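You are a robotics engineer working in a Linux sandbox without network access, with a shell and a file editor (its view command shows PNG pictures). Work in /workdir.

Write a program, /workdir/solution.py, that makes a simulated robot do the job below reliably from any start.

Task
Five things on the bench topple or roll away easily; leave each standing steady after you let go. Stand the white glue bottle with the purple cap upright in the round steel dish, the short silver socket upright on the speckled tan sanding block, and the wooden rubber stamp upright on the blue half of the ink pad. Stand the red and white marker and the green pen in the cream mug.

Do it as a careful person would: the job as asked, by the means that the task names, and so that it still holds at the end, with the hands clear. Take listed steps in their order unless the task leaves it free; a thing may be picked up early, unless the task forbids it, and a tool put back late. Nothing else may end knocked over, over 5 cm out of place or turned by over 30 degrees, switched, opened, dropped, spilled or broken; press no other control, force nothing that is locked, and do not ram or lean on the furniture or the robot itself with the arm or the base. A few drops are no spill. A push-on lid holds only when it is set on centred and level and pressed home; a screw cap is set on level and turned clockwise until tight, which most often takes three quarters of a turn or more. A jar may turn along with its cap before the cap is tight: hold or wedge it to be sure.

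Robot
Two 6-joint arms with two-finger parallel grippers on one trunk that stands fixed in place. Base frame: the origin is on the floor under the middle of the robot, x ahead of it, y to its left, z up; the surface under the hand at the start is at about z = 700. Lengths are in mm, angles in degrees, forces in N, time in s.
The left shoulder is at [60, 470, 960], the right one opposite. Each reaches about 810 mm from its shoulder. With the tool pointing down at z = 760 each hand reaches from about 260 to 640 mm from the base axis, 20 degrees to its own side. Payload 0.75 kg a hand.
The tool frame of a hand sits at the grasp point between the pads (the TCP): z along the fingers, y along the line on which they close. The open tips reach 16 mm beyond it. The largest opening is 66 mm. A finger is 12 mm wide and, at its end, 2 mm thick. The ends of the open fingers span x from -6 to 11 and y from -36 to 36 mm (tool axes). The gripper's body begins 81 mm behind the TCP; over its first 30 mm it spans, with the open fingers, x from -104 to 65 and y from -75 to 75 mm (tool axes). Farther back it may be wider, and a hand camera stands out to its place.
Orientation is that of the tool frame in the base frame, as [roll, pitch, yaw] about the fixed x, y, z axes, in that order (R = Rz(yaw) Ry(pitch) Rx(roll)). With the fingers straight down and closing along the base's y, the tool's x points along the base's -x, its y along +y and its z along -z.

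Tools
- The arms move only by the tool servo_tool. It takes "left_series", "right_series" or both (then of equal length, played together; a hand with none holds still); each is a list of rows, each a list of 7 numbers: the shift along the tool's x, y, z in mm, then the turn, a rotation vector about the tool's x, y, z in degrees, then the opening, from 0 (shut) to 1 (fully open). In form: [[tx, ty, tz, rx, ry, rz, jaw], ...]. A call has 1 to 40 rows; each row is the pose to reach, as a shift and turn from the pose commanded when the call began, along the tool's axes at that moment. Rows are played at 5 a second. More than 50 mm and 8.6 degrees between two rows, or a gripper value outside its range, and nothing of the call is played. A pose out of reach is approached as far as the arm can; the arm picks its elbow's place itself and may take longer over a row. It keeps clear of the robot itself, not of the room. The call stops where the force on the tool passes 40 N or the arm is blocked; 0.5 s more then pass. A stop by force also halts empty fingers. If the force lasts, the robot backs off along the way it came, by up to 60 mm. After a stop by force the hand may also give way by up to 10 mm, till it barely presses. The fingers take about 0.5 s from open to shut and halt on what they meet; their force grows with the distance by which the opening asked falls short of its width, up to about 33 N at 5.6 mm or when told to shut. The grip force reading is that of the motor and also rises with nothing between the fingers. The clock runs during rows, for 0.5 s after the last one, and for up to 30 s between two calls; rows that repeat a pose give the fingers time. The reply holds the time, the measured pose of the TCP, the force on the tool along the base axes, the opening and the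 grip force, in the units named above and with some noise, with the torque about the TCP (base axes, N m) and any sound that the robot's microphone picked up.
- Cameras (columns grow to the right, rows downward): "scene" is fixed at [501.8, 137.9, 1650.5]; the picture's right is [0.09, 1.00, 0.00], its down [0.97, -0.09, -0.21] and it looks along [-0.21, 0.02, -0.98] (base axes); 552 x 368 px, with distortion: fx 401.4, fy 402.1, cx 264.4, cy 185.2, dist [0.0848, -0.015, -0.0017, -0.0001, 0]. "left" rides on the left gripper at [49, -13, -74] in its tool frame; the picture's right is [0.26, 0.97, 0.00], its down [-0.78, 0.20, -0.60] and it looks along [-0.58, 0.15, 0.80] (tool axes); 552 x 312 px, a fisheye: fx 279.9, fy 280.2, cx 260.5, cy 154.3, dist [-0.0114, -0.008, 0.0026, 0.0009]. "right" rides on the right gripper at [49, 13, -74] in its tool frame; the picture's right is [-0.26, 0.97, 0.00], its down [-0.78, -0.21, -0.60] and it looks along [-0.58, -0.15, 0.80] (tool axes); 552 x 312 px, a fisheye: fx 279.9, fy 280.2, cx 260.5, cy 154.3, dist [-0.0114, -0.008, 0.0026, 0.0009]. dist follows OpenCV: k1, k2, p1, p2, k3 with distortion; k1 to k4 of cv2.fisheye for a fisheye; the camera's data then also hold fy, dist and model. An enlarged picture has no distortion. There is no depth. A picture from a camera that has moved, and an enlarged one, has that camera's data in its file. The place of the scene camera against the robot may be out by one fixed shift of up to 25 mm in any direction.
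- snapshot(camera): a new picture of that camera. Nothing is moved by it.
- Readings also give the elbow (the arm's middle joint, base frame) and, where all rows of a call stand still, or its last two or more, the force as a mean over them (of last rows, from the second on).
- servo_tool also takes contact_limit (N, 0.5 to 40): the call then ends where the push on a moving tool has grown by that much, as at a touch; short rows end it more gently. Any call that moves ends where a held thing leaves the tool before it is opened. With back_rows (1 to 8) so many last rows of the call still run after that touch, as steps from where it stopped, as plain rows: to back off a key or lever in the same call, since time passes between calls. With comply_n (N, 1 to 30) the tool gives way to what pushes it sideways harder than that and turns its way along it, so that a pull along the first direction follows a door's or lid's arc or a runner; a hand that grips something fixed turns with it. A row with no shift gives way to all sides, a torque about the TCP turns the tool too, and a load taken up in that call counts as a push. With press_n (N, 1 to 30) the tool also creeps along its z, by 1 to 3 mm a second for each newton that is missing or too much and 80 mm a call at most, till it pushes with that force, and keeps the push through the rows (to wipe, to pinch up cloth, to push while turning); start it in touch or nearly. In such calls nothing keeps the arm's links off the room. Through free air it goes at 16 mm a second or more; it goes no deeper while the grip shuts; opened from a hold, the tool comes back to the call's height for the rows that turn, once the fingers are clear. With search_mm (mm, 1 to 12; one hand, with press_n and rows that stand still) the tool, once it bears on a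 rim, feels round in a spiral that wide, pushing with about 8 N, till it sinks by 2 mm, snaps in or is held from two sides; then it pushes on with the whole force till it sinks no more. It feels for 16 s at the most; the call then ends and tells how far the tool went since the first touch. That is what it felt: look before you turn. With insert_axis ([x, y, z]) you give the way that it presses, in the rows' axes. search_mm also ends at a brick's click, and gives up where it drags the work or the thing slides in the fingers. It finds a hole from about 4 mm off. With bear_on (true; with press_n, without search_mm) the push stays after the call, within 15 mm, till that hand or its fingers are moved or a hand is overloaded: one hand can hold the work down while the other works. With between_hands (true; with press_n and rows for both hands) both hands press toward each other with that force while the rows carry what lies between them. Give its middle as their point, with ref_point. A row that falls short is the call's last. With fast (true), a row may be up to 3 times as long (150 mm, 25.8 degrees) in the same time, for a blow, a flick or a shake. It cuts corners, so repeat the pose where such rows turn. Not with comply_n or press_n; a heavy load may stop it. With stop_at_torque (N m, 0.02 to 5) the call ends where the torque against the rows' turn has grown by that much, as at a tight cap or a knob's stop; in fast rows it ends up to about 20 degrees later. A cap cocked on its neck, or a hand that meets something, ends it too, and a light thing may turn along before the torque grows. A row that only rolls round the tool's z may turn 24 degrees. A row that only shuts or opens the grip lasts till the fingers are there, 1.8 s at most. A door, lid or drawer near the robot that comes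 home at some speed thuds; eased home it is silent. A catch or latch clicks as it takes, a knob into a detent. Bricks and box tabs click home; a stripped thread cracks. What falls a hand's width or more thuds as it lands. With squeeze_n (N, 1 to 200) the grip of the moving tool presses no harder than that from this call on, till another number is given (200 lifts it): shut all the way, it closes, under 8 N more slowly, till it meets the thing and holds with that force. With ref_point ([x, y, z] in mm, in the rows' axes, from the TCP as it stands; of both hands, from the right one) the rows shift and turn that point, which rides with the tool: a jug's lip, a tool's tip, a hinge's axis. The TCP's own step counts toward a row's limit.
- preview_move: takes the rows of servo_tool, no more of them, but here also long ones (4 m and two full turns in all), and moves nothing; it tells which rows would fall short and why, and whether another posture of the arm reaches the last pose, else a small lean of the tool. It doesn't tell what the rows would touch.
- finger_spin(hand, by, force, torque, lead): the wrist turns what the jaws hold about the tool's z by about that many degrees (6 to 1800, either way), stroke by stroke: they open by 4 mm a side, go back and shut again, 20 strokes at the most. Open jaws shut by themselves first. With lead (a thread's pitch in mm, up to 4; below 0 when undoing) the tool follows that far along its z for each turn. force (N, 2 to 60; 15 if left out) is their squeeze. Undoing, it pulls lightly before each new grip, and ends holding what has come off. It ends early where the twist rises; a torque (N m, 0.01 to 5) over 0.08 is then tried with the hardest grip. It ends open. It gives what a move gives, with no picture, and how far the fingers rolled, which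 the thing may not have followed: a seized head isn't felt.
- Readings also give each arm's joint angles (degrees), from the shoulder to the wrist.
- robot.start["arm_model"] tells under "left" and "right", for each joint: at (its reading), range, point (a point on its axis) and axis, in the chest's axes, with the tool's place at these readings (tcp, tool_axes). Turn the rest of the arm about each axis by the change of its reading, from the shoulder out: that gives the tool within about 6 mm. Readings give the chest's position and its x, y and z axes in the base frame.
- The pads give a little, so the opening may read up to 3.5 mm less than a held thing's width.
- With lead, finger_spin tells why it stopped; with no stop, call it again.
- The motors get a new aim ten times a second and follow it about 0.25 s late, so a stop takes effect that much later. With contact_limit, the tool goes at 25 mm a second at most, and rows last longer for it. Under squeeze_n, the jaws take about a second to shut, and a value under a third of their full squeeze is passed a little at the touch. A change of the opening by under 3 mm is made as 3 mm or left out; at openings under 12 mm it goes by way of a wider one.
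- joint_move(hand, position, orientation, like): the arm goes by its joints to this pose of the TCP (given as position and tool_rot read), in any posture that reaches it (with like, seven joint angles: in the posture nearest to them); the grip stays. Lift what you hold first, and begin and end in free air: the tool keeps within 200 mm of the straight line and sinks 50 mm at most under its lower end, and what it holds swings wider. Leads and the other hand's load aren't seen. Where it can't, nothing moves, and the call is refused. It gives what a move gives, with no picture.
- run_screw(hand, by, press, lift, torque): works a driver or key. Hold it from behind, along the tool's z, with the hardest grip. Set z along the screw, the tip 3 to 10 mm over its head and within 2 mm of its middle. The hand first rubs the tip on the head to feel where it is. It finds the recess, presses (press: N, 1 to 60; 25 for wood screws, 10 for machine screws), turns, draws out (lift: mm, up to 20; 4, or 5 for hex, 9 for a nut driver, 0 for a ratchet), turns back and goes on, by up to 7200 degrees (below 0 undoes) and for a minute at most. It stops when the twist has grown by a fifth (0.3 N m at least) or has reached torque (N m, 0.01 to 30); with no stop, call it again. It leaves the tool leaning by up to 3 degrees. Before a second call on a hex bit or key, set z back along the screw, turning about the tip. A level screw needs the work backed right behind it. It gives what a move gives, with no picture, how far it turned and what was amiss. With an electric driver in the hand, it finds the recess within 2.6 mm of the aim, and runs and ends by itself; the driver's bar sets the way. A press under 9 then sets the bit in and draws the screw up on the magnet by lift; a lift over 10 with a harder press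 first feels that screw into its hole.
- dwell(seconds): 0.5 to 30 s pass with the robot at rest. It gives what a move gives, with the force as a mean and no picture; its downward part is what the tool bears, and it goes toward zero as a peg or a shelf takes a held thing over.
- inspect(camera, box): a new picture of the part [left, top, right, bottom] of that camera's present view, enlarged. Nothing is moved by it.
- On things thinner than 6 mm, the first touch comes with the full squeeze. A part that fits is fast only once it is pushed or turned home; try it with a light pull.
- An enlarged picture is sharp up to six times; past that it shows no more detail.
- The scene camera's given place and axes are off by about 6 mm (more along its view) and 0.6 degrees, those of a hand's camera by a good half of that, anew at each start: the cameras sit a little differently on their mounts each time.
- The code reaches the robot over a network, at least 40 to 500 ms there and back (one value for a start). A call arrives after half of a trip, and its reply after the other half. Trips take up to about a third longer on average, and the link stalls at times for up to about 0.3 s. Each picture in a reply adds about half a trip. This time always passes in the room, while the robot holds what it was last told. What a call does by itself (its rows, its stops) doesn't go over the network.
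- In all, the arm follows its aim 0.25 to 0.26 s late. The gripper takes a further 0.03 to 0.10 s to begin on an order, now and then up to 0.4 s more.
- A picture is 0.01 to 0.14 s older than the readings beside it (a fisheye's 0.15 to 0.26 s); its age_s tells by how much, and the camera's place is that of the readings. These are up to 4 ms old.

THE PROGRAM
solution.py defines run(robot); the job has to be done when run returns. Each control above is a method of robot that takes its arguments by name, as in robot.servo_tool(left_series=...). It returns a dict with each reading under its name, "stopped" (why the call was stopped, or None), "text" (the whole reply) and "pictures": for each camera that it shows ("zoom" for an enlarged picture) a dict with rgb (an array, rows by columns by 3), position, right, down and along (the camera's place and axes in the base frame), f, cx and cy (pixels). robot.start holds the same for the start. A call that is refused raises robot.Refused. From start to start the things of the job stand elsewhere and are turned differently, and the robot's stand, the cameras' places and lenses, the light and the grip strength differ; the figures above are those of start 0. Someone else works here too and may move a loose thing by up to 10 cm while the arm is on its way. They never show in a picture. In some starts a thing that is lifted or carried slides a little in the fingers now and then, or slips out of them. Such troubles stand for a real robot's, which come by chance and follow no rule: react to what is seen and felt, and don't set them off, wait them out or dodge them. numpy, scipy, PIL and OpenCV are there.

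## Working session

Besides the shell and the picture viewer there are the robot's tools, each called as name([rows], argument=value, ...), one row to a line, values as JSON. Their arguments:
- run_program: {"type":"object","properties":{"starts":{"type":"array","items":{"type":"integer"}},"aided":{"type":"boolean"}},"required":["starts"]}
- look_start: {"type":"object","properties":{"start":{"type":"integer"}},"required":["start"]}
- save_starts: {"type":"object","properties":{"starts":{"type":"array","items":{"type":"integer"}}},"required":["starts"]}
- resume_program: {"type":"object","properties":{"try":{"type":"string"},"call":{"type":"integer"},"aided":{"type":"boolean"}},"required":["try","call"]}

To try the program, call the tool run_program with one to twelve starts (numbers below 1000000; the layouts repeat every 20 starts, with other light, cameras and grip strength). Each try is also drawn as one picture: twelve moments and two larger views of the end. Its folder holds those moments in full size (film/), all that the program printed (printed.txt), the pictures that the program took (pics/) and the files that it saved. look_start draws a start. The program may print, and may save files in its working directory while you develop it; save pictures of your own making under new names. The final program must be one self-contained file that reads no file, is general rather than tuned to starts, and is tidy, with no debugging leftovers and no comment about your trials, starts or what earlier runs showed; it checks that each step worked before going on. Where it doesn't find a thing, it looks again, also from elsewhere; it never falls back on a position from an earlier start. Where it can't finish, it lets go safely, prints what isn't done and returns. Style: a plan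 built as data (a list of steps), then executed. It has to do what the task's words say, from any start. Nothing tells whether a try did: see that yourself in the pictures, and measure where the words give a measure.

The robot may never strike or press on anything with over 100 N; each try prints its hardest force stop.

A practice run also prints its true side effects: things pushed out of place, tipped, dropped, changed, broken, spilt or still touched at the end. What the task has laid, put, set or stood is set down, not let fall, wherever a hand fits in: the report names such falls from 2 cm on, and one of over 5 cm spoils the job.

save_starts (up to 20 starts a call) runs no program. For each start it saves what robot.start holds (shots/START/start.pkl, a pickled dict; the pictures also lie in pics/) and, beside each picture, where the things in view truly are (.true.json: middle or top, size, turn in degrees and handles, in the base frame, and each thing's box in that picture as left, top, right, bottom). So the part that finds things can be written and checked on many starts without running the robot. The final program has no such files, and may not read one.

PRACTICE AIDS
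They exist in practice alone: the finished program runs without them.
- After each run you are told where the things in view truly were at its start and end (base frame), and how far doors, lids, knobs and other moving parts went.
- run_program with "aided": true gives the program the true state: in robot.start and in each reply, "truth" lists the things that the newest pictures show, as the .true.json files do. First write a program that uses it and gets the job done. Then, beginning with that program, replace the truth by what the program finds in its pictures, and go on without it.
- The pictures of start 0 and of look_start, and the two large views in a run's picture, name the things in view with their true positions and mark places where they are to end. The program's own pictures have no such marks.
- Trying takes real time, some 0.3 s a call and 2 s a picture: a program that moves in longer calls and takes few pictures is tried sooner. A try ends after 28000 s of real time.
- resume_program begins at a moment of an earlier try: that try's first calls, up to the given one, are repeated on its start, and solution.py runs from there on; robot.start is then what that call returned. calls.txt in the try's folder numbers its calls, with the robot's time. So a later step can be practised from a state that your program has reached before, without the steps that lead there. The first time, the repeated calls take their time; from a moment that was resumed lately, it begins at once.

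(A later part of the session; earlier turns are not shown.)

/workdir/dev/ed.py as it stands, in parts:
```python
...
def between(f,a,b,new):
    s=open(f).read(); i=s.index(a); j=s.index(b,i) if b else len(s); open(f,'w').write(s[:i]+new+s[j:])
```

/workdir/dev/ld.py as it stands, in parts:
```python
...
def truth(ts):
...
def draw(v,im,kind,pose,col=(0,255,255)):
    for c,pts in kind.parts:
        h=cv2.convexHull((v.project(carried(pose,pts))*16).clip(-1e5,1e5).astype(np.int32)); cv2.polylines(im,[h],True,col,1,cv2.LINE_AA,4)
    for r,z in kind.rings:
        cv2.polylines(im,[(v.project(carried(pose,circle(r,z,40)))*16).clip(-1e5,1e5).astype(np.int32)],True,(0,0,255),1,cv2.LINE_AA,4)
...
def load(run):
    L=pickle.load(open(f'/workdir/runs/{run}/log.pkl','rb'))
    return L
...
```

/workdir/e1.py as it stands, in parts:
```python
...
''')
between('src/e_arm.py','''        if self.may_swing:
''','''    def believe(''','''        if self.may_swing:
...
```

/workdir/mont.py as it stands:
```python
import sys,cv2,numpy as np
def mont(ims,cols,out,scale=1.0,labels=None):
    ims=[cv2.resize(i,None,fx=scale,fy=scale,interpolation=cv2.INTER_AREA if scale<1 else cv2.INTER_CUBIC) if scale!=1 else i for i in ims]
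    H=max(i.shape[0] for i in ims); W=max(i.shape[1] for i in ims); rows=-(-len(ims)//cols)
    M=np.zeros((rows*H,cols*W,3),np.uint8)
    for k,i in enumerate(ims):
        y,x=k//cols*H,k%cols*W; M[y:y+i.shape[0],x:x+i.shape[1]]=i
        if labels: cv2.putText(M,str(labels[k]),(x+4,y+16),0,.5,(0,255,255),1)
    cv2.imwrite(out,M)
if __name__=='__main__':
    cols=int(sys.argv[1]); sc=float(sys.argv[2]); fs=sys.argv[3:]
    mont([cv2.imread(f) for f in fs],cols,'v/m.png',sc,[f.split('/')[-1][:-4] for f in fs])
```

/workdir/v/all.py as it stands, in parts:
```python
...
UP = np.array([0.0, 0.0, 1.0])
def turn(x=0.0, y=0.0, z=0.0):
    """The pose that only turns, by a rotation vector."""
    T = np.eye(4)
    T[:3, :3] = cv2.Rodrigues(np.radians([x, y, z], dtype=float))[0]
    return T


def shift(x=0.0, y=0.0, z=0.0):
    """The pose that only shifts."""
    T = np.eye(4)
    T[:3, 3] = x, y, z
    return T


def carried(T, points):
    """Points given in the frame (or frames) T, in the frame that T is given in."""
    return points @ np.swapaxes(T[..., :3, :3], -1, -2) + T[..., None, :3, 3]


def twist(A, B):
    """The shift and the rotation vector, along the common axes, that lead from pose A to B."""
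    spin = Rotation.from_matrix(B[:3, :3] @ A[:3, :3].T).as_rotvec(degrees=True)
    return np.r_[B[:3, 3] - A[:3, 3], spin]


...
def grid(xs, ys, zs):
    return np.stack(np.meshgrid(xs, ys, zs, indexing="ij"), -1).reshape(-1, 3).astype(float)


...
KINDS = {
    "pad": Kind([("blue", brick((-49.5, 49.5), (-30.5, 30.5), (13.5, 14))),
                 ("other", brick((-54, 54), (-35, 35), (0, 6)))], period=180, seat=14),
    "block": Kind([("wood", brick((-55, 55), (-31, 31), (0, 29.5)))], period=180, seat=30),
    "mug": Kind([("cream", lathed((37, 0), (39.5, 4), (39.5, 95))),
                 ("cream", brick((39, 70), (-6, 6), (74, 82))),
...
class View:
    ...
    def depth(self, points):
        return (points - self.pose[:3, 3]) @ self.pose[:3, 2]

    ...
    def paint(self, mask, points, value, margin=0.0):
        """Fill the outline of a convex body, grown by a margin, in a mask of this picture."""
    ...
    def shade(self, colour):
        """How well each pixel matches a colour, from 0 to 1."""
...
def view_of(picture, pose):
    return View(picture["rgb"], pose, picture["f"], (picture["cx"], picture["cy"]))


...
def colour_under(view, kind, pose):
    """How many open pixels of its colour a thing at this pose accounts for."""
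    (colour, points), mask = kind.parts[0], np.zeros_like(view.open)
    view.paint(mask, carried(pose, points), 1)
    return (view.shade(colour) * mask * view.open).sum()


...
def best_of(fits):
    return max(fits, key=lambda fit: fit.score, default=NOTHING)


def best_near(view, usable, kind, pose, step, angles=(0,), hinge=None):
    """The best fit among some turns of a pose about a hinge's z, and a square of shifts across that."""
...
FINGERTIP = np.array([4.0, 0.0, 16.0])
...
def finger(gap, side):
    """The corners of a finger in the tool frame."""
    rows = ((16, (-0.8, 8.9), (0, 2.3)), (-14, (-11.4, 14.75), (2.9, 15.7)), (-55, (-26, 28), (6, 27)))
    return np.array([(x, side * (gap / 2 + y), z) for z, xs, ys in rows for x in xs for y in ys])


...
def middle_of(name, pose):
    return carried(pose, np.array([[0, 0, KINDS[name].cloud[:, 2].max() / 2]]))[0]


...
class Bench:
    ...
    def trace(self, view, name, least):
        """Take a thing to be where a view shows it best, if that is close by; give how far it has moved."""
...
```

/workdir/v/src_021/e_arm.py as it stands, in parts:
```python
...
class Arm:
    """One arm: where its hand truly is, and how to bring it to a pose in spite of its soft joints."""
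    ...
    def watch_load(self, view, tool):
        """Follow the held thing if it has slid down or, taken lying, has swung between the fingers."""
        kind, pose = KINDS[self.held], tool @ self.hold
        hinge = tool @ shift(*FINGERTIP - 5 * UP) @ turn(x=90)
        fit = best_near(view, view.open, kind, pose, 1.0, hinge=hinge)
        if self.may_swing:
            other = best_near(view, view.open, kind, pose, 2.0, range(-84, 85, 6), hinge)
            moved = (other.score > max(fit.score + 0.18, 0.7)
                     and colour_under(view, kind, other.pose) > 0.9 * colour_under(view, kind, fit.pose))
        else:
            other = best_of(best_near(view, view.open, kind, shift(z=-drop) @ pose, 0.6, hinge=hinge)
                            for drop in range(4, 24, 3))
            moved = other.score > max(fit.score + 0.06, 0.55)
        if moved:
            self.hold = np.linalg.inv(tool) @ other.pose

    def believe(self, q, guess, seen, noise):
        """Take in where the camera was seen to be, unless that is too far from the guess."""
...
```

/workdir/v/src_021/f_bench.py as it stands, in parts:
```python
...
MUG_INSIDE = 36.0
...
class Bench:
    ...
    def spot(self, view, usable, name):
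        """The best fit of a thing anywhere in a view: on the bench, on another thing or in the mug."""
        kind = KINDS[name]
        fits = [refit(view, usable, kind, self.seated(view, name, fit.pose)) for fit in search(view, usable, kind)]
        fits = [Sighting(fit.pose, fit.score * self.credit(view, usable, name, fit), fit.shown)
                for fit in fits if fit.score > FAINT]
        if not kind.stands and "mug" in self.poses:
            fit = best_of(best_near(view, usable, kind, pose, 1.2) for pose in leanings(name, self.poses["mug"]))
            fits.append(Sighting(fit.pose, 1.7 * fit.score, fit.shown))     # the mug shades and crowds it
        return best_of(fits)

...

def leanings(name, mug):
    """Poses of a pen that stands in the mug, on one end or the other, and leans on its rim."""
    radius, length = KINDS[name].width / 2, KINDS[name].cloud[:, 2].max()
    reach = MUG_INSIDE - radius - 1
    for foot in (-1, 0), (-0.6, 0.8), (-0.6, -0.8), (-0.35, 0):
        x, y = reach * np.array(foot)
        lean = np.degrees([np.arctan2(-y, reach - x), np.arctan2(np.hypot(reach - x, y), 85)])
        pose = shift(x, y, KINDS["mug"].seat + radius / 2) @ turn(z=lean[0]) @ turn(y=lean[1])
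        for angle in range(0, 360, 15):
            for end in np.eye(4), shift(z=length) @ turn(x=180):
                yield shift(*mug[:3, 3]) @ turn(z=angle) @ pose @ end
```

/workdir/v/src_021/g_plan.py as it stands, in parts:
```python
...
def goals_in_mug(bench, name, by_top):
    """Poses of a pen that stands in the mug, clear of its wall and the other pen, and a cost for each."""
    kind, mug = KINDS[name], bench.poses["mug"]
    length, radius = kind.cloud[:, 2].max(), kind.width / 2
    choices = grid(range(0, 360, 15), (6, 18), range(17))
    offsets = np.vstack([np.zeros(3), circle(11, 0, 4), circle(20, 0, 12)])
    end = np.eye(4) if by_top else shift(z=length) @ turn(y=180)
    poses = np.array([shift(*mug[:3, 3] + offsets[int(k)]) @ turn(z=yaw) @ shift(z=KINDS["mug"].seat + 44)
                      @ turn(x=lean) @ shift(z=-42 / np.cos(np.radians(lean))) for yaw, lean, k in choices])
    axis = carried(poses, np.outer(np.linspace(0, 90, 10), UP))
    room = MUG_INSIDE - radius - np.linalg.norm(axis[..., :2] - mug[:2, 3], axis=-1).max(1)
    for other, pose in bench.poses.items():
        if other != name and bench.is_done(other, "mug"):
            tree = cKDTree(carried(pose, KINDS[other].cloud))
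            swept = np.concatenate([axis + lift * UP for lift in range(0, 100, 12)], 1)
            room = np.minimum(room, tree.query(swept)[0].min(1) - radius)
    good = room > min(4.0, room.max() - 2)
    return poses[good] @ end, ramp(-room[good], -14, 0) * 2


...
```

View /workdir/v/m.png

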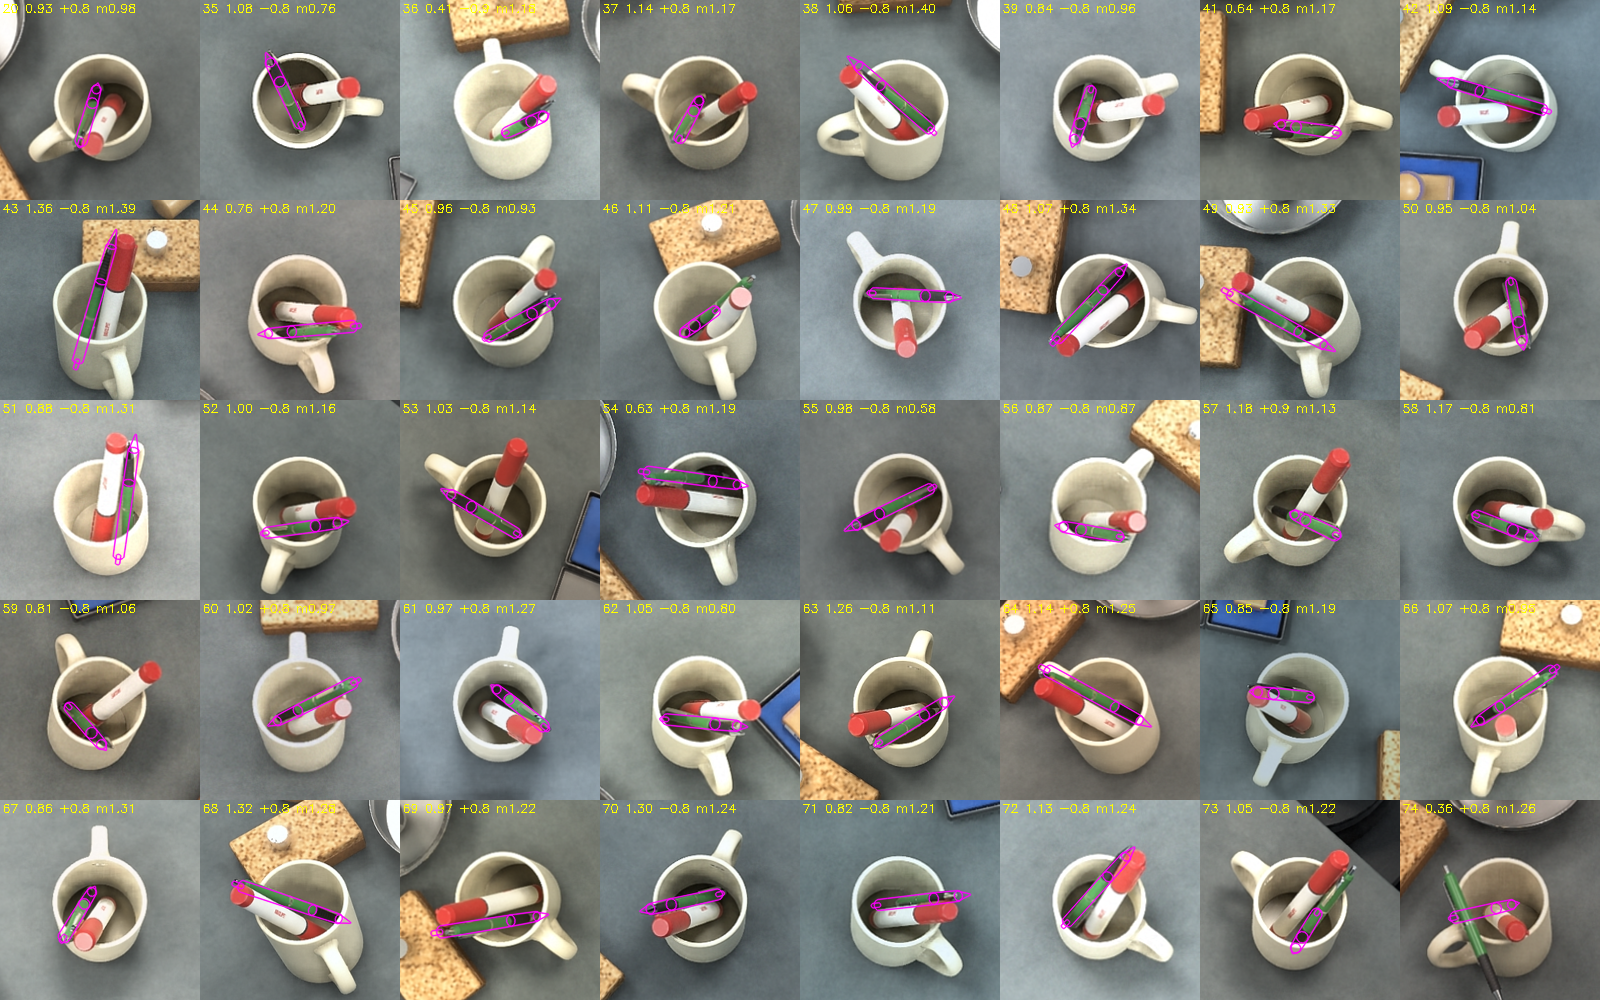

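```bash
cd /workdir; cat pm.sh; for r in runs/0{11,20,21,22}_start*; do awk -v r=$r '/plan_move/{last=$3} /TRUTH mug/{print r, last, $0} /verdict mug .* False/{print r,last,"F"}' $r/trace.txt | cut -c1-120; done | uniq | head -40; grep -E "mug|plan_move" runs/022_start73/trace.txt | cut -c1-150 | tail -32
```

```text
#!/bin/sh
# pm.sh prefix : planned moves per run, and sudden falls of things
for d in runs/$1*; do printf "%s: " ${d#runs/}; grep -h "plan_move" $d/trace.txt | awk '{printf "%s%s(%s %s) ", ($3=="EXC"?"!":""), $3, substr($4,1,1), $6}' | sed 's/bottle->dish/B/g; s/socket->block/So/g; s/stamp->pad/St/g; s/marker->mug/M/g; s/pen->mug/P/g'; grep -h TRUTH $d/trace.txt | awk -F'[][ ]+' '{for(i=1;i<=NF;i++) if($i=="->"){ if ($(i-1)-$(i+3)>14) printf "FALL %s ",$0}}'; echo; done
runs/011_start42 pen->mug F
runs/011_start43 pen->mug F
runs/020_start47 pen->mug F
runs/020_start49 pen->mug F
runs/020_start53 socket->block [63] TRUTH mug [418 210 747] -> [453 251 747] tilt 0
runs/021_start58 pen->mug F
runs/021_start59 pen->mug F
runs/022_start66 pen->mug F
runs/022_start67 pen->mug F
runs/022_start69 pen->mug F
runs/022_start73 pen->mug F
[10] survey pad[391 388 707] block[589 148 715] mug[407 227 748] dish[499 5 721] bottle[364 -67 788] stamp[565 334 739] marker[361 51 709] pen[255 284
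[10] plan_move bottle->dish left cost 0.7 tilt 34>34 q [-61 40 78 1 29 -1] [-45 43 68 -8 35 13]
[59] survey pad[391 388 707] block[589 148 715] mug[407 228 748] dish[499 5 721] stamp[565 334 739] marker[361 51 709] pen[255 284 705] socket[475 182
[59] plan_move socket->block left cost 5.1 tilt 14>14 q [-34 59 60 -1 71 152] [-32 61 49 7 53 0]
[113] spot mug 0.57 0.89 [335 255 748] z1.00
[113] survey pad[391 388 707] block[589 148 715] mug[335 255 748] dish[499 5 721] stamp[565 334 739] marker[361 51 709] pen[255 284 705] bottle[497 0 
[113] plan_move stamp->pad left cost 0.1 tilt 4>4 q [-18 48 74 8 53 -16] [-15 21 123 1 33 71]
[160] spot mug 0.58 0.91 [334 255 748] z1.00
[160] survey pad[391 388 707] block[589 148 715] mug[335 256 748] dish[499 5 721] marker[361 51 709] pen[255 284 705] bottle[497 0 802] socket[590 162
[160] plan_move marker->mug left cost 1.4 tilt 23>-49 q [-47 43 99 -31 26 80] [-34 43 85 -6 98 -13]
[185] verdict mug hand True score 0.49 shown 0.29 d [0.6 1.3 0.0]
[188] verdict mug hand True score 0.57 shown 0.33 d [0.6 1.6 0.0]
[190] verdict mug hand True score 0.31 shown 0.16 d [0.3 0.4 0.0]
[218] spot mug 0.55 0.89 [334 256 748] z1.00
[218] survey pad[391 388 707] block[589 148 715] mug[334 256 748] dish[499 5 721] pen[255 284 705] bottle[497 0 802] socket[590 162 744] stamp[396 387
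[218] plan_move pen->None left cost 6.0 tilt -12>-12 q [-28 26 140 -24 20 -89] [-49 51 78 -5 57 -100]
[272] spot mug 0.73 0.93 [334 257 748] z1.00
[272] survey pad[391 388 707] block[589 148 715] mug[334 257 748] dish[499 5 721] bottle[497 0 802] socket[590 162 744] stamp[396 387 752] marker[322 
[272] plan_move pen->mug left cost 3.0 tilt 15>-69 q [-48 45 91 -15 40 91] [-15 47 90 -34 100 -28]
[297] verdict mug hand True score 0.33 shown 0.20 d [-0.9 1.0 0.0]
[300] verdict mug hand True score 0.34 shown 0.20 d [-1.2 1.3 0.0]
[302] verdict mug hand False score 0.31 shown 0.26 d [15.4 -3.1 0.0]
[303] verdict mug scene True score 0.77 shown 0.54 d [1.2 0.9 0.0]
[329] survey pad[391 388 707] block[589 148 715] mug[334 256 748] dish[499 5 721] bottle[497 0 802] socket[590 162 744] stamp[396 387 752] marker[322 
```

```bash
cd /workdir; cat > t70.py <<'E'
# swing statistics over all looks with a pen/marker held (cached crops)
exec(open('dev/ld.py').read())
out=[]
for f in sorted(sum((glob.glob(f'runs/{p}/trace.txt') for p in sys.argv[1:]),[])):
    run=f.split('/')[1]; L=load(run); prev=None
    for n,l in enumerate(L):
        s=l[2].get('state')
        if not s: continue
        if s['held'] not in('pen','marker'): prev=None; continue
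        out.append(dict(run=run,n=n,pic={**l[2]['pictures']['zoom']},s=s,prev=prev,T=truth(l[2].get('truth',[])))); prev=s['hold']
pickle.dump(out,open('v/held.pkl','wb')); print(len(out))
E
python3 t70.py '011*' '020*' '021*' '022*'
```

```text
332
```

```bash
cd /workdir; cat > t71.py <<'E'
exec(open('dev/ld.py').read())
H=pickle.load(open('v/held.pkl','rb')); res=[]
for h in H:
    s=h['s']; p=dict(h['pic']); p['rgb']=cv2.imdecode(p['rgb'],1); tool=s['pose']; v=view_of(p,tool@s['lens']); kind=KINDS[s['held']]
    for side in(-1,1): v.paint(v.open,carried(tool,finger(s['gap'],side)),0,2.0)
    hold=s['hold'] if h['prev'] is None or h['run'][:3]!='020' else h['prev']
    pose=tool@hold; hinge=tool@shift(*FINGERTIP-5*UP)@turn(x=90)
    fit=best_near(v,v.open,kind,pose,1.0,hinge=hinge); other=best_near(v,v.open,kind,pose,2.0,range(-84,85,6),hinge)
    ang=np.linalg.norm(twist(fit.pose,other.pose)[3:]); cu=colour_under(v,kind,other.pose)/max(colour_under(v,kind,fit.pose),1)
    terr=None
    if s['held'] in h['T']: terr=np.degrees(np.arccos(abs(pose[2,2])))-h['T'][s['held']][2]
    res.append((h['run'],h['n'],s['held'],fit.score,other.score,ang,cu,terr,fit.shown,other.shown))
pickle.dump(res,open('v/swing.pkl','wb'))
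for r in res:
    if r[4]>r[3]+0.1: print(r[0][-8:],r[1],r[2],'fit %.2f other %.2f ang %.0f under %.2f'%r[3:7],'terr',r[7] if r[7] is None else round(r[7]),'shown %.2f %.2f'%r[8:])
for k in('pen','marker'): print(k,np.percentile([r[3] for r in res if r[2]==k],[0,5,25,50,100]))
E
time python3 t71.py
```

```text
_start37 228 pen fit 0.34 other 0.48 ang 60 under 0.49 terr -78 shown 0.38 0.55
_start37 231 pen fit 0.35 other 0.48 ang 60 under 0.51 terr -78 shown 0.35 0.55
_start47 286 pen fit 0.25 other 0.56 ang 36 under 0.88 terr -80 shown 0.30 0.45
_start47 346 pen fit -0.00 other 0.11 ang 78 under 0.00 terr 18 shown 0.00 1.00
_start51 296 pen fit 0.06 other 0.16 ang 12 under 0.00 terr -77 shown 0.16 0.32
_start51 299 pen fit 0.06 other 0.16 ang 18 under 0.00 terr -77 shown 0.15 0.40
_start55 297 pen fit -0.03 other 0.14 ang 84 under 0.00 terr -54 shown 0.00 1.00
_start55 301 pen fit -0.03 other 0.13 ang 84 under 0.00 terr -54 shown 0.00 1.00
_start55 304 pen fit 0.04 other 0.14 ang 54 under 0.00 terr -54 shown 0.00 0.92
_start57 281 pen fit 0.36 other 0.52 ang 36 under 0.63 terr 53 shown 0.41 0.51
_start57 287 pen fit 0.28 other 0.52 ang 36 under 0.65 terr -59 shown 0.41 0.51
_start57 291 pen fit 0.29 other 0.52 ang 36 under 0.65 terr -59 shown 0.41 0.51
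_start57 293 pen fit 0.32 other 0.53 ang 36 under 0.66 terr -59 shown 0.39 0.51
_start65 291 pen fit 0.35 other 0.47 ang 12 under 0.84 terr None shown 0.37 0.38
_start66 185 marker fit 0.46 other 0.61 ang 12 under 0.90 terr None shown 0.84 0.85
_start66 188 marker fit 0.46 other 0.61 ang 12 under 0.86 terr None shown 0.85 0.85
_start66 190 marker fit 0.45 other 0.59 ang 12 under 0.73 terr None shown 0.84 0.85
_start68 188 marker fit 0.60 other 0.73 ang 18 under 0.00 terr None shown 0.83 0.81
_start68 191 marker fit 0.60 other 0.74 ang 18 under 0.00 terr None shown 0.83 0.81
_start68 193 marker fit 0.60 other 0.75 ang 18 under 0.00 terr None shown 0.83 0.81
_start69 257 pen fit 0.26 other 0.49 ang 30 under 0.68 terr None shown 0.29 0.43
_start69 264 pen fit 0.31 other 0.56 ang 36 under 0.69 terr None shown 0.33 0.51
_start69 268 pen fit 0.30 other 0.56 ang 36 under 0.69 terr None shown 0.33 0.51
_start69 272 pen fit 0.30 other 0.56 ang 36 under 0.69 terr None shown 0.33 0.51
_start70 237 pen fit -0.01 other 0.09 ang 54 under 0.00 terr None shown 0.00 0.90
_start74 231 pen fit 0.30 other 0.69 ang 48 under 0.84 terr None shown 0.34 0.50
_start74 237 pen fit 0.24 other 0.53 ang 48 under 0.97 terr None shown 0.25 0.62
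_start74 241 pen fit 0.24 other 0.52 ang 48 under 0.98 terr None shown 0.25 0.62
_start74 244 pen fit 0.22 other 0.57 ang 42 under 0.96 terr None shown 0.29 0.49
pen [-0.03 -0.    0.08  0.38  0.73]
marker [0.45 0.56 0.63 0.67 0.89]
real	1m13.728s
user	1m13.072s
sys	0m0.851s
```

```bash
cd /workdir; cat > t72.py <<'E'
exec(open('dev/ld.py').read())
H=pickle.load(open('v/held.pkl','rb')); R=pickle.load(open('v/swing.pkl','rb')); ims=[]; name=sys.argv[1]
for i,(h,r) in enumerate(zip(H,R)):
    s=h['s']
    if s['held']!=name or h['run'][:3] not in sys.argv[2:]: continue
    if i+1<len(H) and H[i+1]['prev'] is not None and H[i+1]['run']==h['run']: continue
    p=dict(h['pic']); p['rgb']=cv2.imdecode(p['rgb'],1); tool=s['pose']; v=view_of(p,tool@s['lens']); im=v.rgb[:,:,::-1].copy(); draw(v,im,KINDS[name],tool@s['hold'])
    im=cv2.resize(im,(300,200)); cv2.putText(im,'%s:%d %.2f sh%.2f'%(h['run'][-2:],h['n'],r[3],r[8]),(2,12),0,.45,(0,255,255),1); ims.append(im)
k=6
while len(ims)%k: ims.append(ims[0]*0)
cv2.imwrite('v/m.png',np.vstack([np.hstack(ims[i:i+k]) for i in range(0,len(ims),k)]))
E
python3 t72.py pen 021 022
```

```text
(no output)
```

View /workdir/v/m.png

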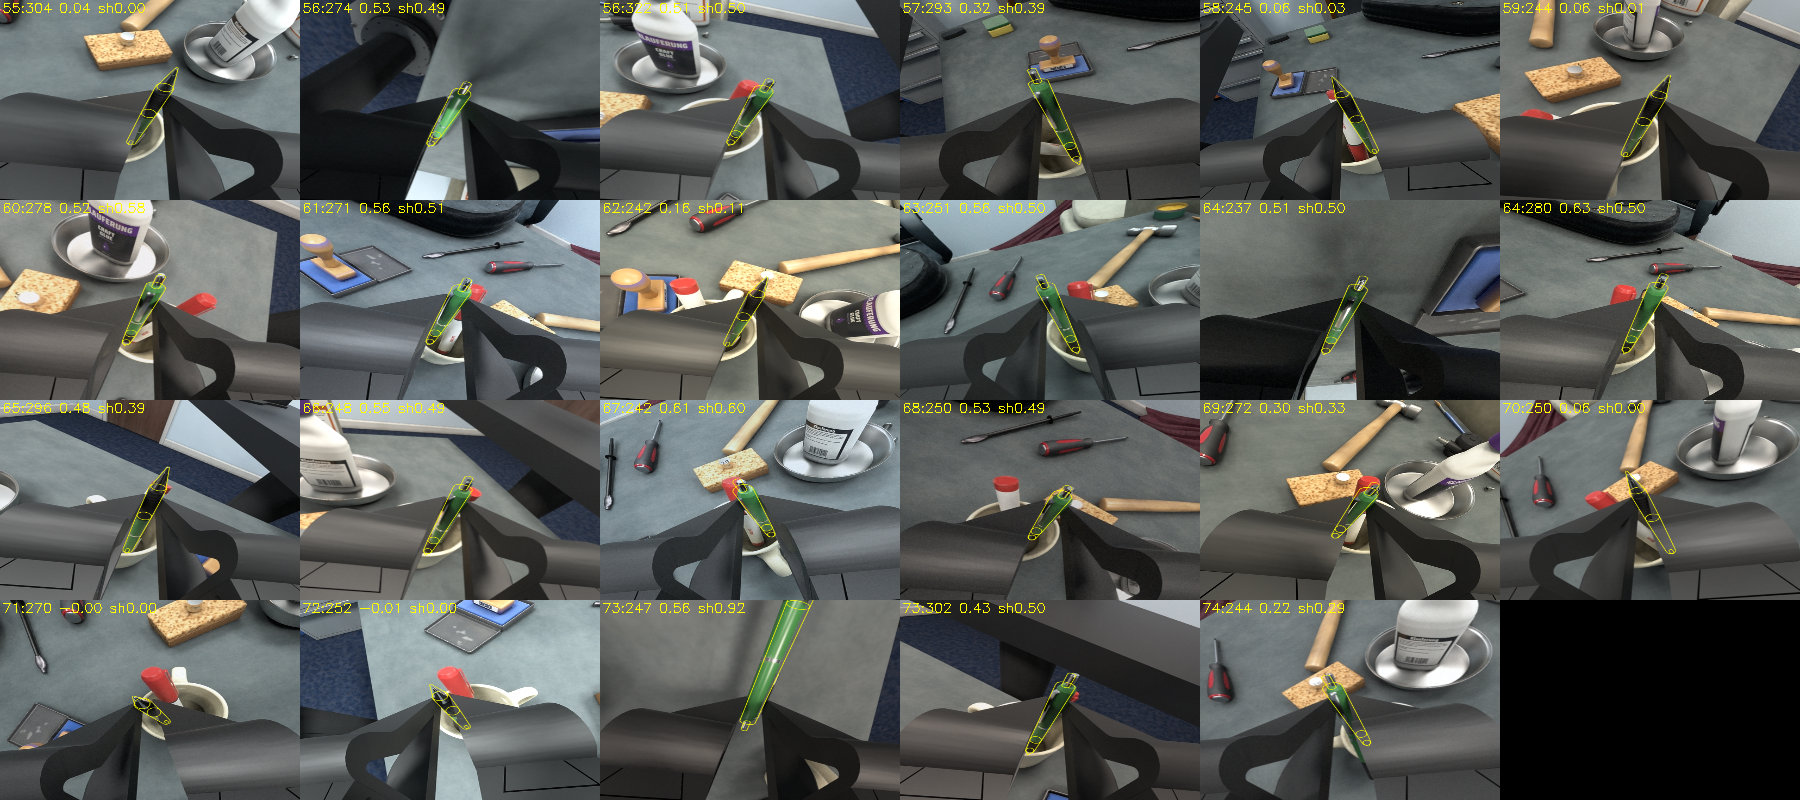

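```bash
cd /workdir; cat > t73.py <<'E'
exec(open('dev/ld.py').read())
H=pickle.load(open('v/held.pkl','rb'))
from collections import defaultdict
G=defaultdict(list); k=0
for h in H:
    if h['prev'] is None: k+=1
    s=h['s']; n=s['held']
    if n not in h['T']: continue
    P=s['pose']@s['hold']; c,yaw,tilt=h['T'][n]
    el=np.degrees(np.arcsin(abs(P[2,2])))
    G[h['run'][-2:],n,k].append('%d:%+.0f/%+.0f'%(h['n'],c[2]-middle_of(n,P)[2],min(tilt,180-tilt)-el))
for key,v in G.items():
    if any(abs(float(x.split('/')[1]))>7 or abs(float(x.split(':')[1].split('/')[0]))>5 for x in v): print(key,v)
print(len(G))
E
python3 t73.py
```

```text
('36', 'marker', 5) ['202:+1/+72', '208:+3/+13', '211:+2/+13', '213:+3/+13']
('46', 'pen', 24) ['314:+2/+74', '320:+3/+13', '324:+3/+14', '327:+0/+13']
('47', 'marker', 26) ['221:+1/+73', '227:+1/+14', '230:+1/+14', '232:+1/+14']
('47', 'pen', 27) ['280:+1/+3', '286:-12/+26', '292:+9/-20', '296:+11/-20', '298:+9/-20']
('47', 'pen', 28) ['346:+2/+72', '351:+1/+13', '355:+0/+13', '358:+0/+13']
('56', 'marker', 45) ['216:+0/+17', '222:+2/+1', '225:+2/+1', '227:+1/+1']
('57', 'pen', 49) ['281:+1/+37', '287:-0/+5', '291:-0/+5', '293:-0/+5']
('58', 'marker', 50) ['176:-0/+18', '182:+2/+1', '185:+2/+2', '187:+1/+1']
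('60', 'pen', 55) ['268:-1/+41', '273:-0/+4', '276:-1/+4', '278:-1/+4']
('64', 'pen', 63) ['237:+1/+38']
('64', 'pen', 64) ['269:-0/+68', '275:-0/+3', '278:-0/+2', '280:-0/+2']
64
```

```bash
cd /workdir; cat > t74.py <<'E'
exec(open('dev/ld.py').read())
H=pickle.load(open('v/held.pkl','rb')); res=[]
def evid(v,kind,pose):
    m=np.zeros_like(v.open); g=m.copy(); colour=kind.parts[0][0]
    for c,p in kind.parts:
        if c==colour: v.paint(m,carried(pose,p),1); v.paint(g,carried(pose,p),1,1.2)
    s=v.shade(colour)
    return (s*g).sum()-0.5*((1-s)*m*v.open).sum()
for h in H:
    s=h['s']; p=dict(h['pic']); p['rgb']=cv2.imdecode(p['rgb'],1); tool=s['pose']; v=view_of(p,tool@s['lens']); kind=KINDS[s['held']]
    if h['run']=='020_start47' and 286<h['n']<300: continue
    for side in(-1,1): v.paint(v.open,carried(tool,finger(s['gap'],side)),0,2.0)
    hold=s['hold'] if h['prev'] is None or h['run'][:3]!='020' else h['prev']
    pose=tool@hold; hinge=tool@shift(*FINGERTIP-5*UP)@turn(x=90); A=np.arange(-84,85,6)
    E=np.array([max(evid(v,kind,hinge@shift(x,y)@turn(z=a)@np.linalg.inv(hinge)@pose) for x,y in((0,0),(2,0),(-2,0),(0,2),(0,-2))) for a in A])
    unit=(v.f*kind.width/v.depth(hinge[:3,3]))**2
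    res.append((h['run'][-2:],h['n'],s['held'],A[E.argmax()],(E.max()-E[np.abs(A)<7].max())/unit,E[14]/unit,E.max()/unit))
pickle.dump(res,open('v/swing2.pkl','wb'))
for r in sorted(res,key=lambda r:-r[4])[:25]: print(r[0],r[1],r[2],'ang %d gain %.2f e0 %.2f best %.2f'%r[3:])
print([ (r[1],r[3],round(r[4],2),round(r[5],2)) for r in res if r[0]=='74'])
E
time python3 t74.py
```

```text
74 244 pen ang 30 gain 0.52 e0 1.59 best 2.17
74 241 pen ang 36 gain 0.05 e0 1.51 best 1.58
74 231 pen ang 42 gain 0.05 e0 2.76 best 2.82
74 237 pen ang 36 gain 0.04 e0 1.57 best 1.63
53 190 marker ang -12 gain 0.03 e0 1.59 best 1.68
53 188 marker ang -12 gain 0.01 e0 1.70 best 1.76
69 272 pen ang -12 gain 0.01 e0 1.91 best 1.99
41 179 marker ang -12 gain 0.01 e0 2.17 best 2.21
41 182 marker ang -12 gain 0.01 e0 2.18 best 2.21
41 185 marker ang -12 gain 0.01 e0 2.08 best 2.12
53 185 marker ang -12 gain 0.00 e0 1.72 best 1.77
20 202 marker ang 0 gain 0.00 e0 1.34 best 1.34
20 208 marker ang 0 gain 0.00 e0 1.44 best 1.44
20 211 marker ang 0 gain 0.00 e0 1.44 best 1.44
20 213 marker ang 0 gain 0.00 e0 1.44 best 1.44
20 257 pen ang 0 gain 0.00 e0 3.08 best 3.08
20 263 pen ang 0 gain 0.00 e0 2.78 best 2.78
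20 267 pen ang 0 gain 0.00 e0 2.78 best 2.78
20 269 pen ang 0 gain 0.00 e0 2.74 best 2.74
35 177 marker ang 0 gain 0.00 e0 1.45 best 1.45
35 183 marker ang 0 gain 0.00 e0 1.38 best 1.38
35 186 marker ang 0 gain 0.00 e0 1.38 best 1.38
35 188 marker ang 0 gain 0.00 e0 1.32 best 1.32
35 235 pen ang 0 gain 0.00 e0 0.11 best 0.11
35 242 pen ang 0 gain 0.00 e0 0.05 best 0.05
[(175, np.int64(0), np.float64(0.0), np.float64(2.41)), (180, np.int64(-6), np.float64(0.0), np.float64(2.4)), (183, np.int64(-6), np.float64(0.0), np.float64(2.4)), (185, np.int64(0), np.float64(0.0), np.float64(2.37)), (231, np.int64(42), np.float64(0.05), np.float64(2.76)), (237, np.int64(36), np.float64(0.04), np.float64(1.57)), (241, np.int64(36), np.float64(0.05), np.float64(1.51)), (244, np.int64(30), np.float64(0.52), np.float64(1.59))]
real	0m48.188s
user	0m48.044s
sys	0m0.499s
```

```bash
cd /workdir; cat dev/ed.py; cat > e2.py <<'E'
exec(open('dev/ed.py').read())
between('src/c2_find.py','def colour_under(','@dataclass\nclass Sighting','''def evidence(view, kind, pose):
    """The pixels of its colour that a thing at this pose accounts for, less half of its open ones that lack it."""
    colour, inner, outer = kind.parts[0][0], np.zeros_like(view.open), np.zeros_like(view.open)
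    for points in (carried(pose, points) for each, points in kind.parts if each == colour):
        view.paint(inner, points, 1)
        view.paint(outer, points, 1, 1.2)
    return (view.shade(colour) * outer - (1 - view.shade(colour)) * inner * view.open / 2).sum()


''')
E
grep -n "def between" -A8 dev/ed.py
```

```text
def sub(f,a,b,n=1):
    s=open(f).read(); assert s.count(a)>=1,(f,a); open(f,'w').write(s.replace(a,b) if n==0 else s.replace(a,b,n))
def between(f,a,b,new):
    s=open(f).read(); i=s.index(a); j=s.index(b,i) if b else len(s); open(f,'w').write(s[:i]+new+s[j:])
3:def between(f,a,b,new):
4-    s=open(f).read(); i=s.index(a); j=s.index(b,i) if b else len(s); open(f,'w').write(s[:i]+new+s[j:])
```

```bash
cd /workdir; cat >> e2.py <<'E'
between('src/e_arm.py','            other = best_near(view, view.open, kind, pose, 2.0, range(-84','        else:\n            other = best_of(','''            swings = [hinge @ turn(z=angle) @ np.linalg.inv(hinge) @ pose for angle in range(-84, 85, 6)]
            gains = [evidence(view, kind, swung) for swung in swings]
            other = best_near(view, view.open, kind, swings[np.argmax(gains)], 0.3, hinge=hinge)
            gain = max(gains) - max(evidence(view, kind, pose), evidence(view, kind, fit.pose))
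            moved = other.score > fit.score and gain > (kind.width / 2 * view.f / view.depth(hinge[:3, 3])) ** 2
''')
sub('src/g_plan.py','range(0, 360, 15), (6, 18), range(17)','range(0, 360, 15), (10, 18), range(17)')
between('src/f_bench.py','def leanings(',None,'''def stances(name, mug):
    """Poses of a pen that stands in the mug on one end or the other: leaning on the rim, or upright."""
    radius, length = KINDS[name].width / 2, KINDS[name].cloud[:, 2].max()
    reach, floor = MUG_INSIDE - radius - 1, KINDS["mug"].seat
    poses = [shift(x, y, floor) for x, y, _ in grid(*[range(-24, 25, 8)] * 2, [0]) if np.hypot(x, y) < reach]
    for x, y in reach * np.array([(-1, 0), (-0.6, 0.8), (-0.6, -0.8), (-0.35, 0)]):
        lean = np.degrees([np.arctan2(-y, reach - x), np.arctan2(np.hypot(reach - x, y), 85)])
        leaning = shift(x, y, floor + radius / 2) @ turn(z=lean[0]) @ turn(y=lean[1])
        poses += [turn(z=angle) @ leaning for angle in range(0, 360, 15)]
    return [shift(*mug[:3, 3]) @ pose @ end for pose in poses for end in (np.eye(4), shift(z=length) @ turn(x=180))]


''')
sub('src/f_bench.py','for pose in leanings(name, self.poses["mug"]))','for pose in stances(name, self.poses["mug"]))')
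E
python3 e2.py; tail -c 300 src/f_bench.py | cat -A | tail -4; head -3 src/g_plan.py; git diff --stat 2>/dev/null | tail -1
cat > t75.py <<'E'
exec(open('dev/ld.py').read())
H=pickle.load(open('v/held.pkl','rb')); rng=np.random.default_rng(0); st={}
for i,h in enumerate(H):
    s=h['s']; p=dict(h['pic']); p['rgb']=cv2.imdecode(p['rgb'],1); tool=s['pose']; v=view_of(p,tool@s['lens'])
    if h['run']=='020_start47' and 286<h['n']<300: continue
    for side in(-1,1): v.paint(v.open,carried(tool,finger(s['gap'],side)),0,2.0)
    hold=s['hold'] if h['prev'] is None or h['run'][:3]!='020' else h['prev']
    a=Arm.__new__(Arm); a.held=s['held']; a.may_swing=True; a.hold=hold; a.watch_load(v,tool)
    if a.hold is not hold: print('MOVED',h['run'],h['n'],twist(hold,a.hold))
    if h['run']=='022_start74': continue
    ang=rng.choice([-40,-25,-15,15,25,40]); hinge=shift(*FINGERTIP-5*UP)@turn(x=90); a.hold=wrong=hinge@turn(z=ang)@np.linalg.inv(hinge)@hold; a.watch_load(v,tool)
    st.setdefault((s['held'],ang),[]).append((a.hold is not wrong,np.linalg.norm(twist(hold,a.hold)[3:])))
for k,x in sorted(st.items()):
    x=np.array(x); m=x[:,0]>0; print(k[0],k[1],len(x),'seen',m.sum(),'left-over',np.round(np.percentile(x[m,1],[50,90,100])) if m.any() else '')
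E
time python3 t75.py
```

```text
        poses += [turn(z=angle) @ leaning for angle in range(0, 360, 15)]$
    return [shift(*mug[:3, 3]) @ pose @ end for pose in poses for end in (np.eye(4), shift(z=length) @ turn(x=180))]$
$
$
# ---------------------------------------------------------------------------------- planning

APPROACH = 90.0     # the hand comes in, and leaves, straight along its fingers over this length
marker -40 26 seen 26 left-over [ 4.  7. 10.]
marker -25 14 seen 12 left-over [1. 1. 7.]
marker -15 24 seen 8 left-over [3. 3. 3.]
marker 15 30 seen 21 left-over [3. 3. 9.]
marker 25 31 seen 31 left-over [1. 5. 5.]
marker 40 32 seen 32 left-over [2. 8. 8.]
pen -40 32 seen 27 left-over [2. 4. 8.]
pen -25 28 seen 21 left-over [1. 1. 1.]
pen -15 26 seen 12 left-over [3. 3. 3.]
pen 15 21 seen 8 left-over [3. 3. 3.]
pen 25 26 seen 17 left-over [1. 5. 5.]
pen 40 31 seen 21 left-over [ 2.  2. 10.]
real	0m39.991s
user	0m39.589s
sys	0m0.708s
```

```bash
cd /workdir; cat > t76.py <<'E'
exec(open('dev/ld.py').read())
H=pickle.load(open('v/held.pkl','rb'))
for h in H:
    if h['run']!='022_start74' or h['n']<230: continue
    s=h['s']; p=dict(h['pic']); p['rgb']=cv2.imdecode(p['rgb'],1); tool=s['pose']; view=view_of(p,tool@s['lens']); kind=KINDS[s['held']]
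    for side in(-1,1): view.paint(view.open,carried(tool,finger(s['gap'],side)),0,2.0)
    pose=tool@s['hold']; hinge = tool @ shift(*FINGERTIP - 5 * UP) @ turn(x=90); fit = best_near(view, view.open, kind, pose, 1.0, hinge=hinge)
    swings = [hinge @ turn(z=angle) @ np.linalg.inv(hinge) @ pose for angle in range(-84, 85, 6)]
    U=(kind.width * view.f / view.depth(hinge[:3, 3])) ** 2
    gains = np.array([evidence(view, kind, swung) for swung in swings])/U
    other = best_near(view, view.open, kind, swings[np.argmax(gains)], 0.3, hinge=hinge)
    print(h['n'],gains[10:26],evidence(view,kind,fit.pose)/U,fit.score,other.score,twist(pose,fit.pose))
E
python3 t76.py
```

```text
231 [1.96 2.2  2.42 2.57 2.64 2.62 2.62 2.63 2.64 2.67 2.69 2.71 2.66 2.48 2.19 1.82] 2.4986583600571506 0.298410325476359 0.1172726626640984 [-0.29  0.53 -4.08  0.    0.    0.  ]
237 [1.4  1.44 1.41 1.4  1.43 1.47 1.47 1.48 1.5  1.53 1.56 1.58 1.57 1.56 1.42 1.17] 1.269656214296043 0.2411014071830939 0.12984512905989373 [ 2.53 -1.5  -1.17 -0.   -0.   -0.  ]
241 [1.36 1.39 1.37 1.35 1.37 1.41 1.41 1.43 1.44 1.48 1.51 1.53 1.53 1.51 1.38 1.13] 1.1792947776003915 0.23925358553007695 0.1011843222326466 [ 3.21 -1.85 -1.82  0.   -0.   -0.  ]
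244 [1.33 1.45 1.47 1.46 1.46 1.52 1.65 1.84 1.98 2.08 2.12 2.14 2.15 2.13 2.   1.75] 1.1543668278035493 0.21596247533007923 0.03732514487845557 [ 4.35 -2.45 -0.31 -0.    0.   -0.  ]
```

```bash
cd /workdir; cat > e2.py <<'E'
exec(open('dev/ed.py').read())
between('src/c2_find.py','def evidence(','@dataclass\nclass Sighting','''def evidence(view, kind, pose):
    """The pixels of its colour that a thing at this pose accounts for, less those that speak against it."""
    colour = kind.parts[0][0]
    body, edge, beside = masks = np.zeros((3, *view.open.shape), np.uint8)
    for mask, margin in zip(masks, (0.0, 1.5, 4.0)):
        for each, points in kind.parts:
            if each == colour:
                view.paint(mask, carried(pose, points), 1, margin)
    match = view.shade(colour)
    return (match * edge - match * (beside > edge) - (1 - match) * body * view.open / 2).sum()


''')
between('src/e_arm.py','        fit = best_near(view, view.open, kind, pose, 1.0, hinge=hinge)\n        if self.may_swing','    def believe(','''        if self.may_swing:
            swings = {angle: hinge @ turn(z=angle) @ np.linalg.inv(hinge) @ pose for angle in range(-84, 85, 6)}
            gains = {angle: evidence(view, kind, swung) for angle, swung in swings.items()}
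            angle, width = max(gains, key=gains.get), kind.width * view.f / view.depth(hinge[:3, 3])
            if gains[angle] > max(gains[-6], gains[0], gains[6]) + 0.25 * width ** 2:
                self.hold = np.linalg.inv(tool) @ swings[angle]
        else:
            fit = best_near(view, view.open, kind, pose, 1.0, hinge=hinge)
            slid = best_of(best_near(view, view.open, kind, shift(z=-drop) @ pose, 0.6, hinge=hinge)
                           for drop in range(4, 24, 3))
            if slid.score > max(fit.score + 0.06, 0.55):
                self.hold = np.linalg.inv(tool) @ slid.pose

''')
E
python3 e2.py; cat > t77.py <<'E'
exec(open('dev/ld.py').read())
H=pickle.load(open('v/held.pkl','rb')); res=[]
for h in H:
    s=h['s']; p=dict(h['pic']); p['rgb']=cv2.imdecode(p['rgb'],1); tool=s['pose']; v=view_of(p,tool@s['lens']); kind=KINDS[s['held']]
    if h['run']=='020_start47' and 286<h['n']<300: continue
    for side in(-1,1): v.paint(v.open,carried(tool,finger(s['gap'],side)),0,2.0)
    hold=s['hold'] if h['prev'] is None or h['run'][:3]!='020' else h['prev']
    pose=tool@hold; hinge=tool@shift(*FINGERTIP-5*UP)@turn(x=90); A=np.arange(-84,85,6)
    E=np.array([evidence(v,kind,hinge@turn(z=a)@np.linalg.inv(hinge)@pose) for a in A])
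    unit=(v.f*kind.width/v.depth(hinge[:3,3]))**2
    res.append((h['run'][-2:],h['n'],s['held'],A[E.argmax()],(E.max()-E[np.abs(A)<7].max())/unit,E[14]/unit,E.max()/unit))
for r in sorted(res,key=lambda r:-r[4])[:10]: print(r[0],r[1],r[2],'ang %d gain %.2f e0 %.2f best %.2f'%r[3:])
E
python3 t77.py & python3 t75.py; wait
```

```text
74 244 pen ang 48 gain 0.69 e0 1.40 best 2.15
74 241 pen ang 48 gain 0.12 e0 1.34 best 1.53
74 237 pen ang 48 gain 0.11 e0 1.41 best 1.58
66 185 marker ang -12 gain 0.11 e0 0.81 best 1.16
66 188 marker ang -12 gain 0.11 e0 0.81 best 1.16
66 190 marker ang -12 gain 0.07 e0 0.87 best 1.19
74 231 pen ang 42 gain 0.07 e0 2.64 best 2.71
53 239 pen ang 12 gain 0.00 e0 0.89 best 0.90
53 246 pen ang 12 gain 0.00 e0 0.51 best 0.51
53 253 pen ang 12 gain 0.00 e0 0.57 best 0.57
MOVED 022_start74 244 [ -0.28   0.   -96.26   0.   -48.     0.  ]
marker -40 26 seen 26 left-over [ 4.  4. 10.]
marker -25 14 seen 13 left-over [1. 1. 7.]
marker -15 24 seen 11 left-over [3. 3. 3.]
marker 15 30 seen 11 left-over [3. 3. 9.]
marker 25 31 seen 31 left-over [1. 5. 5.]
marker 40 32 seen 32 left-over [2. 8. 8.]
pen -40 32 seen 30 left-over [ 2.  4. 14.]
pen -25 28 seen 25 left-over [1. 1. 5.]
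pen -15 26 seen 12 left-over [3. 3. 3.]
pen 15 21 seen 4 left-over [3. 3. 3.]
pen 25 26 seen 16 left-over [1. 1. 5.]
pen 40 31 seen 26 left-over [ 2.  8. 10.]
```

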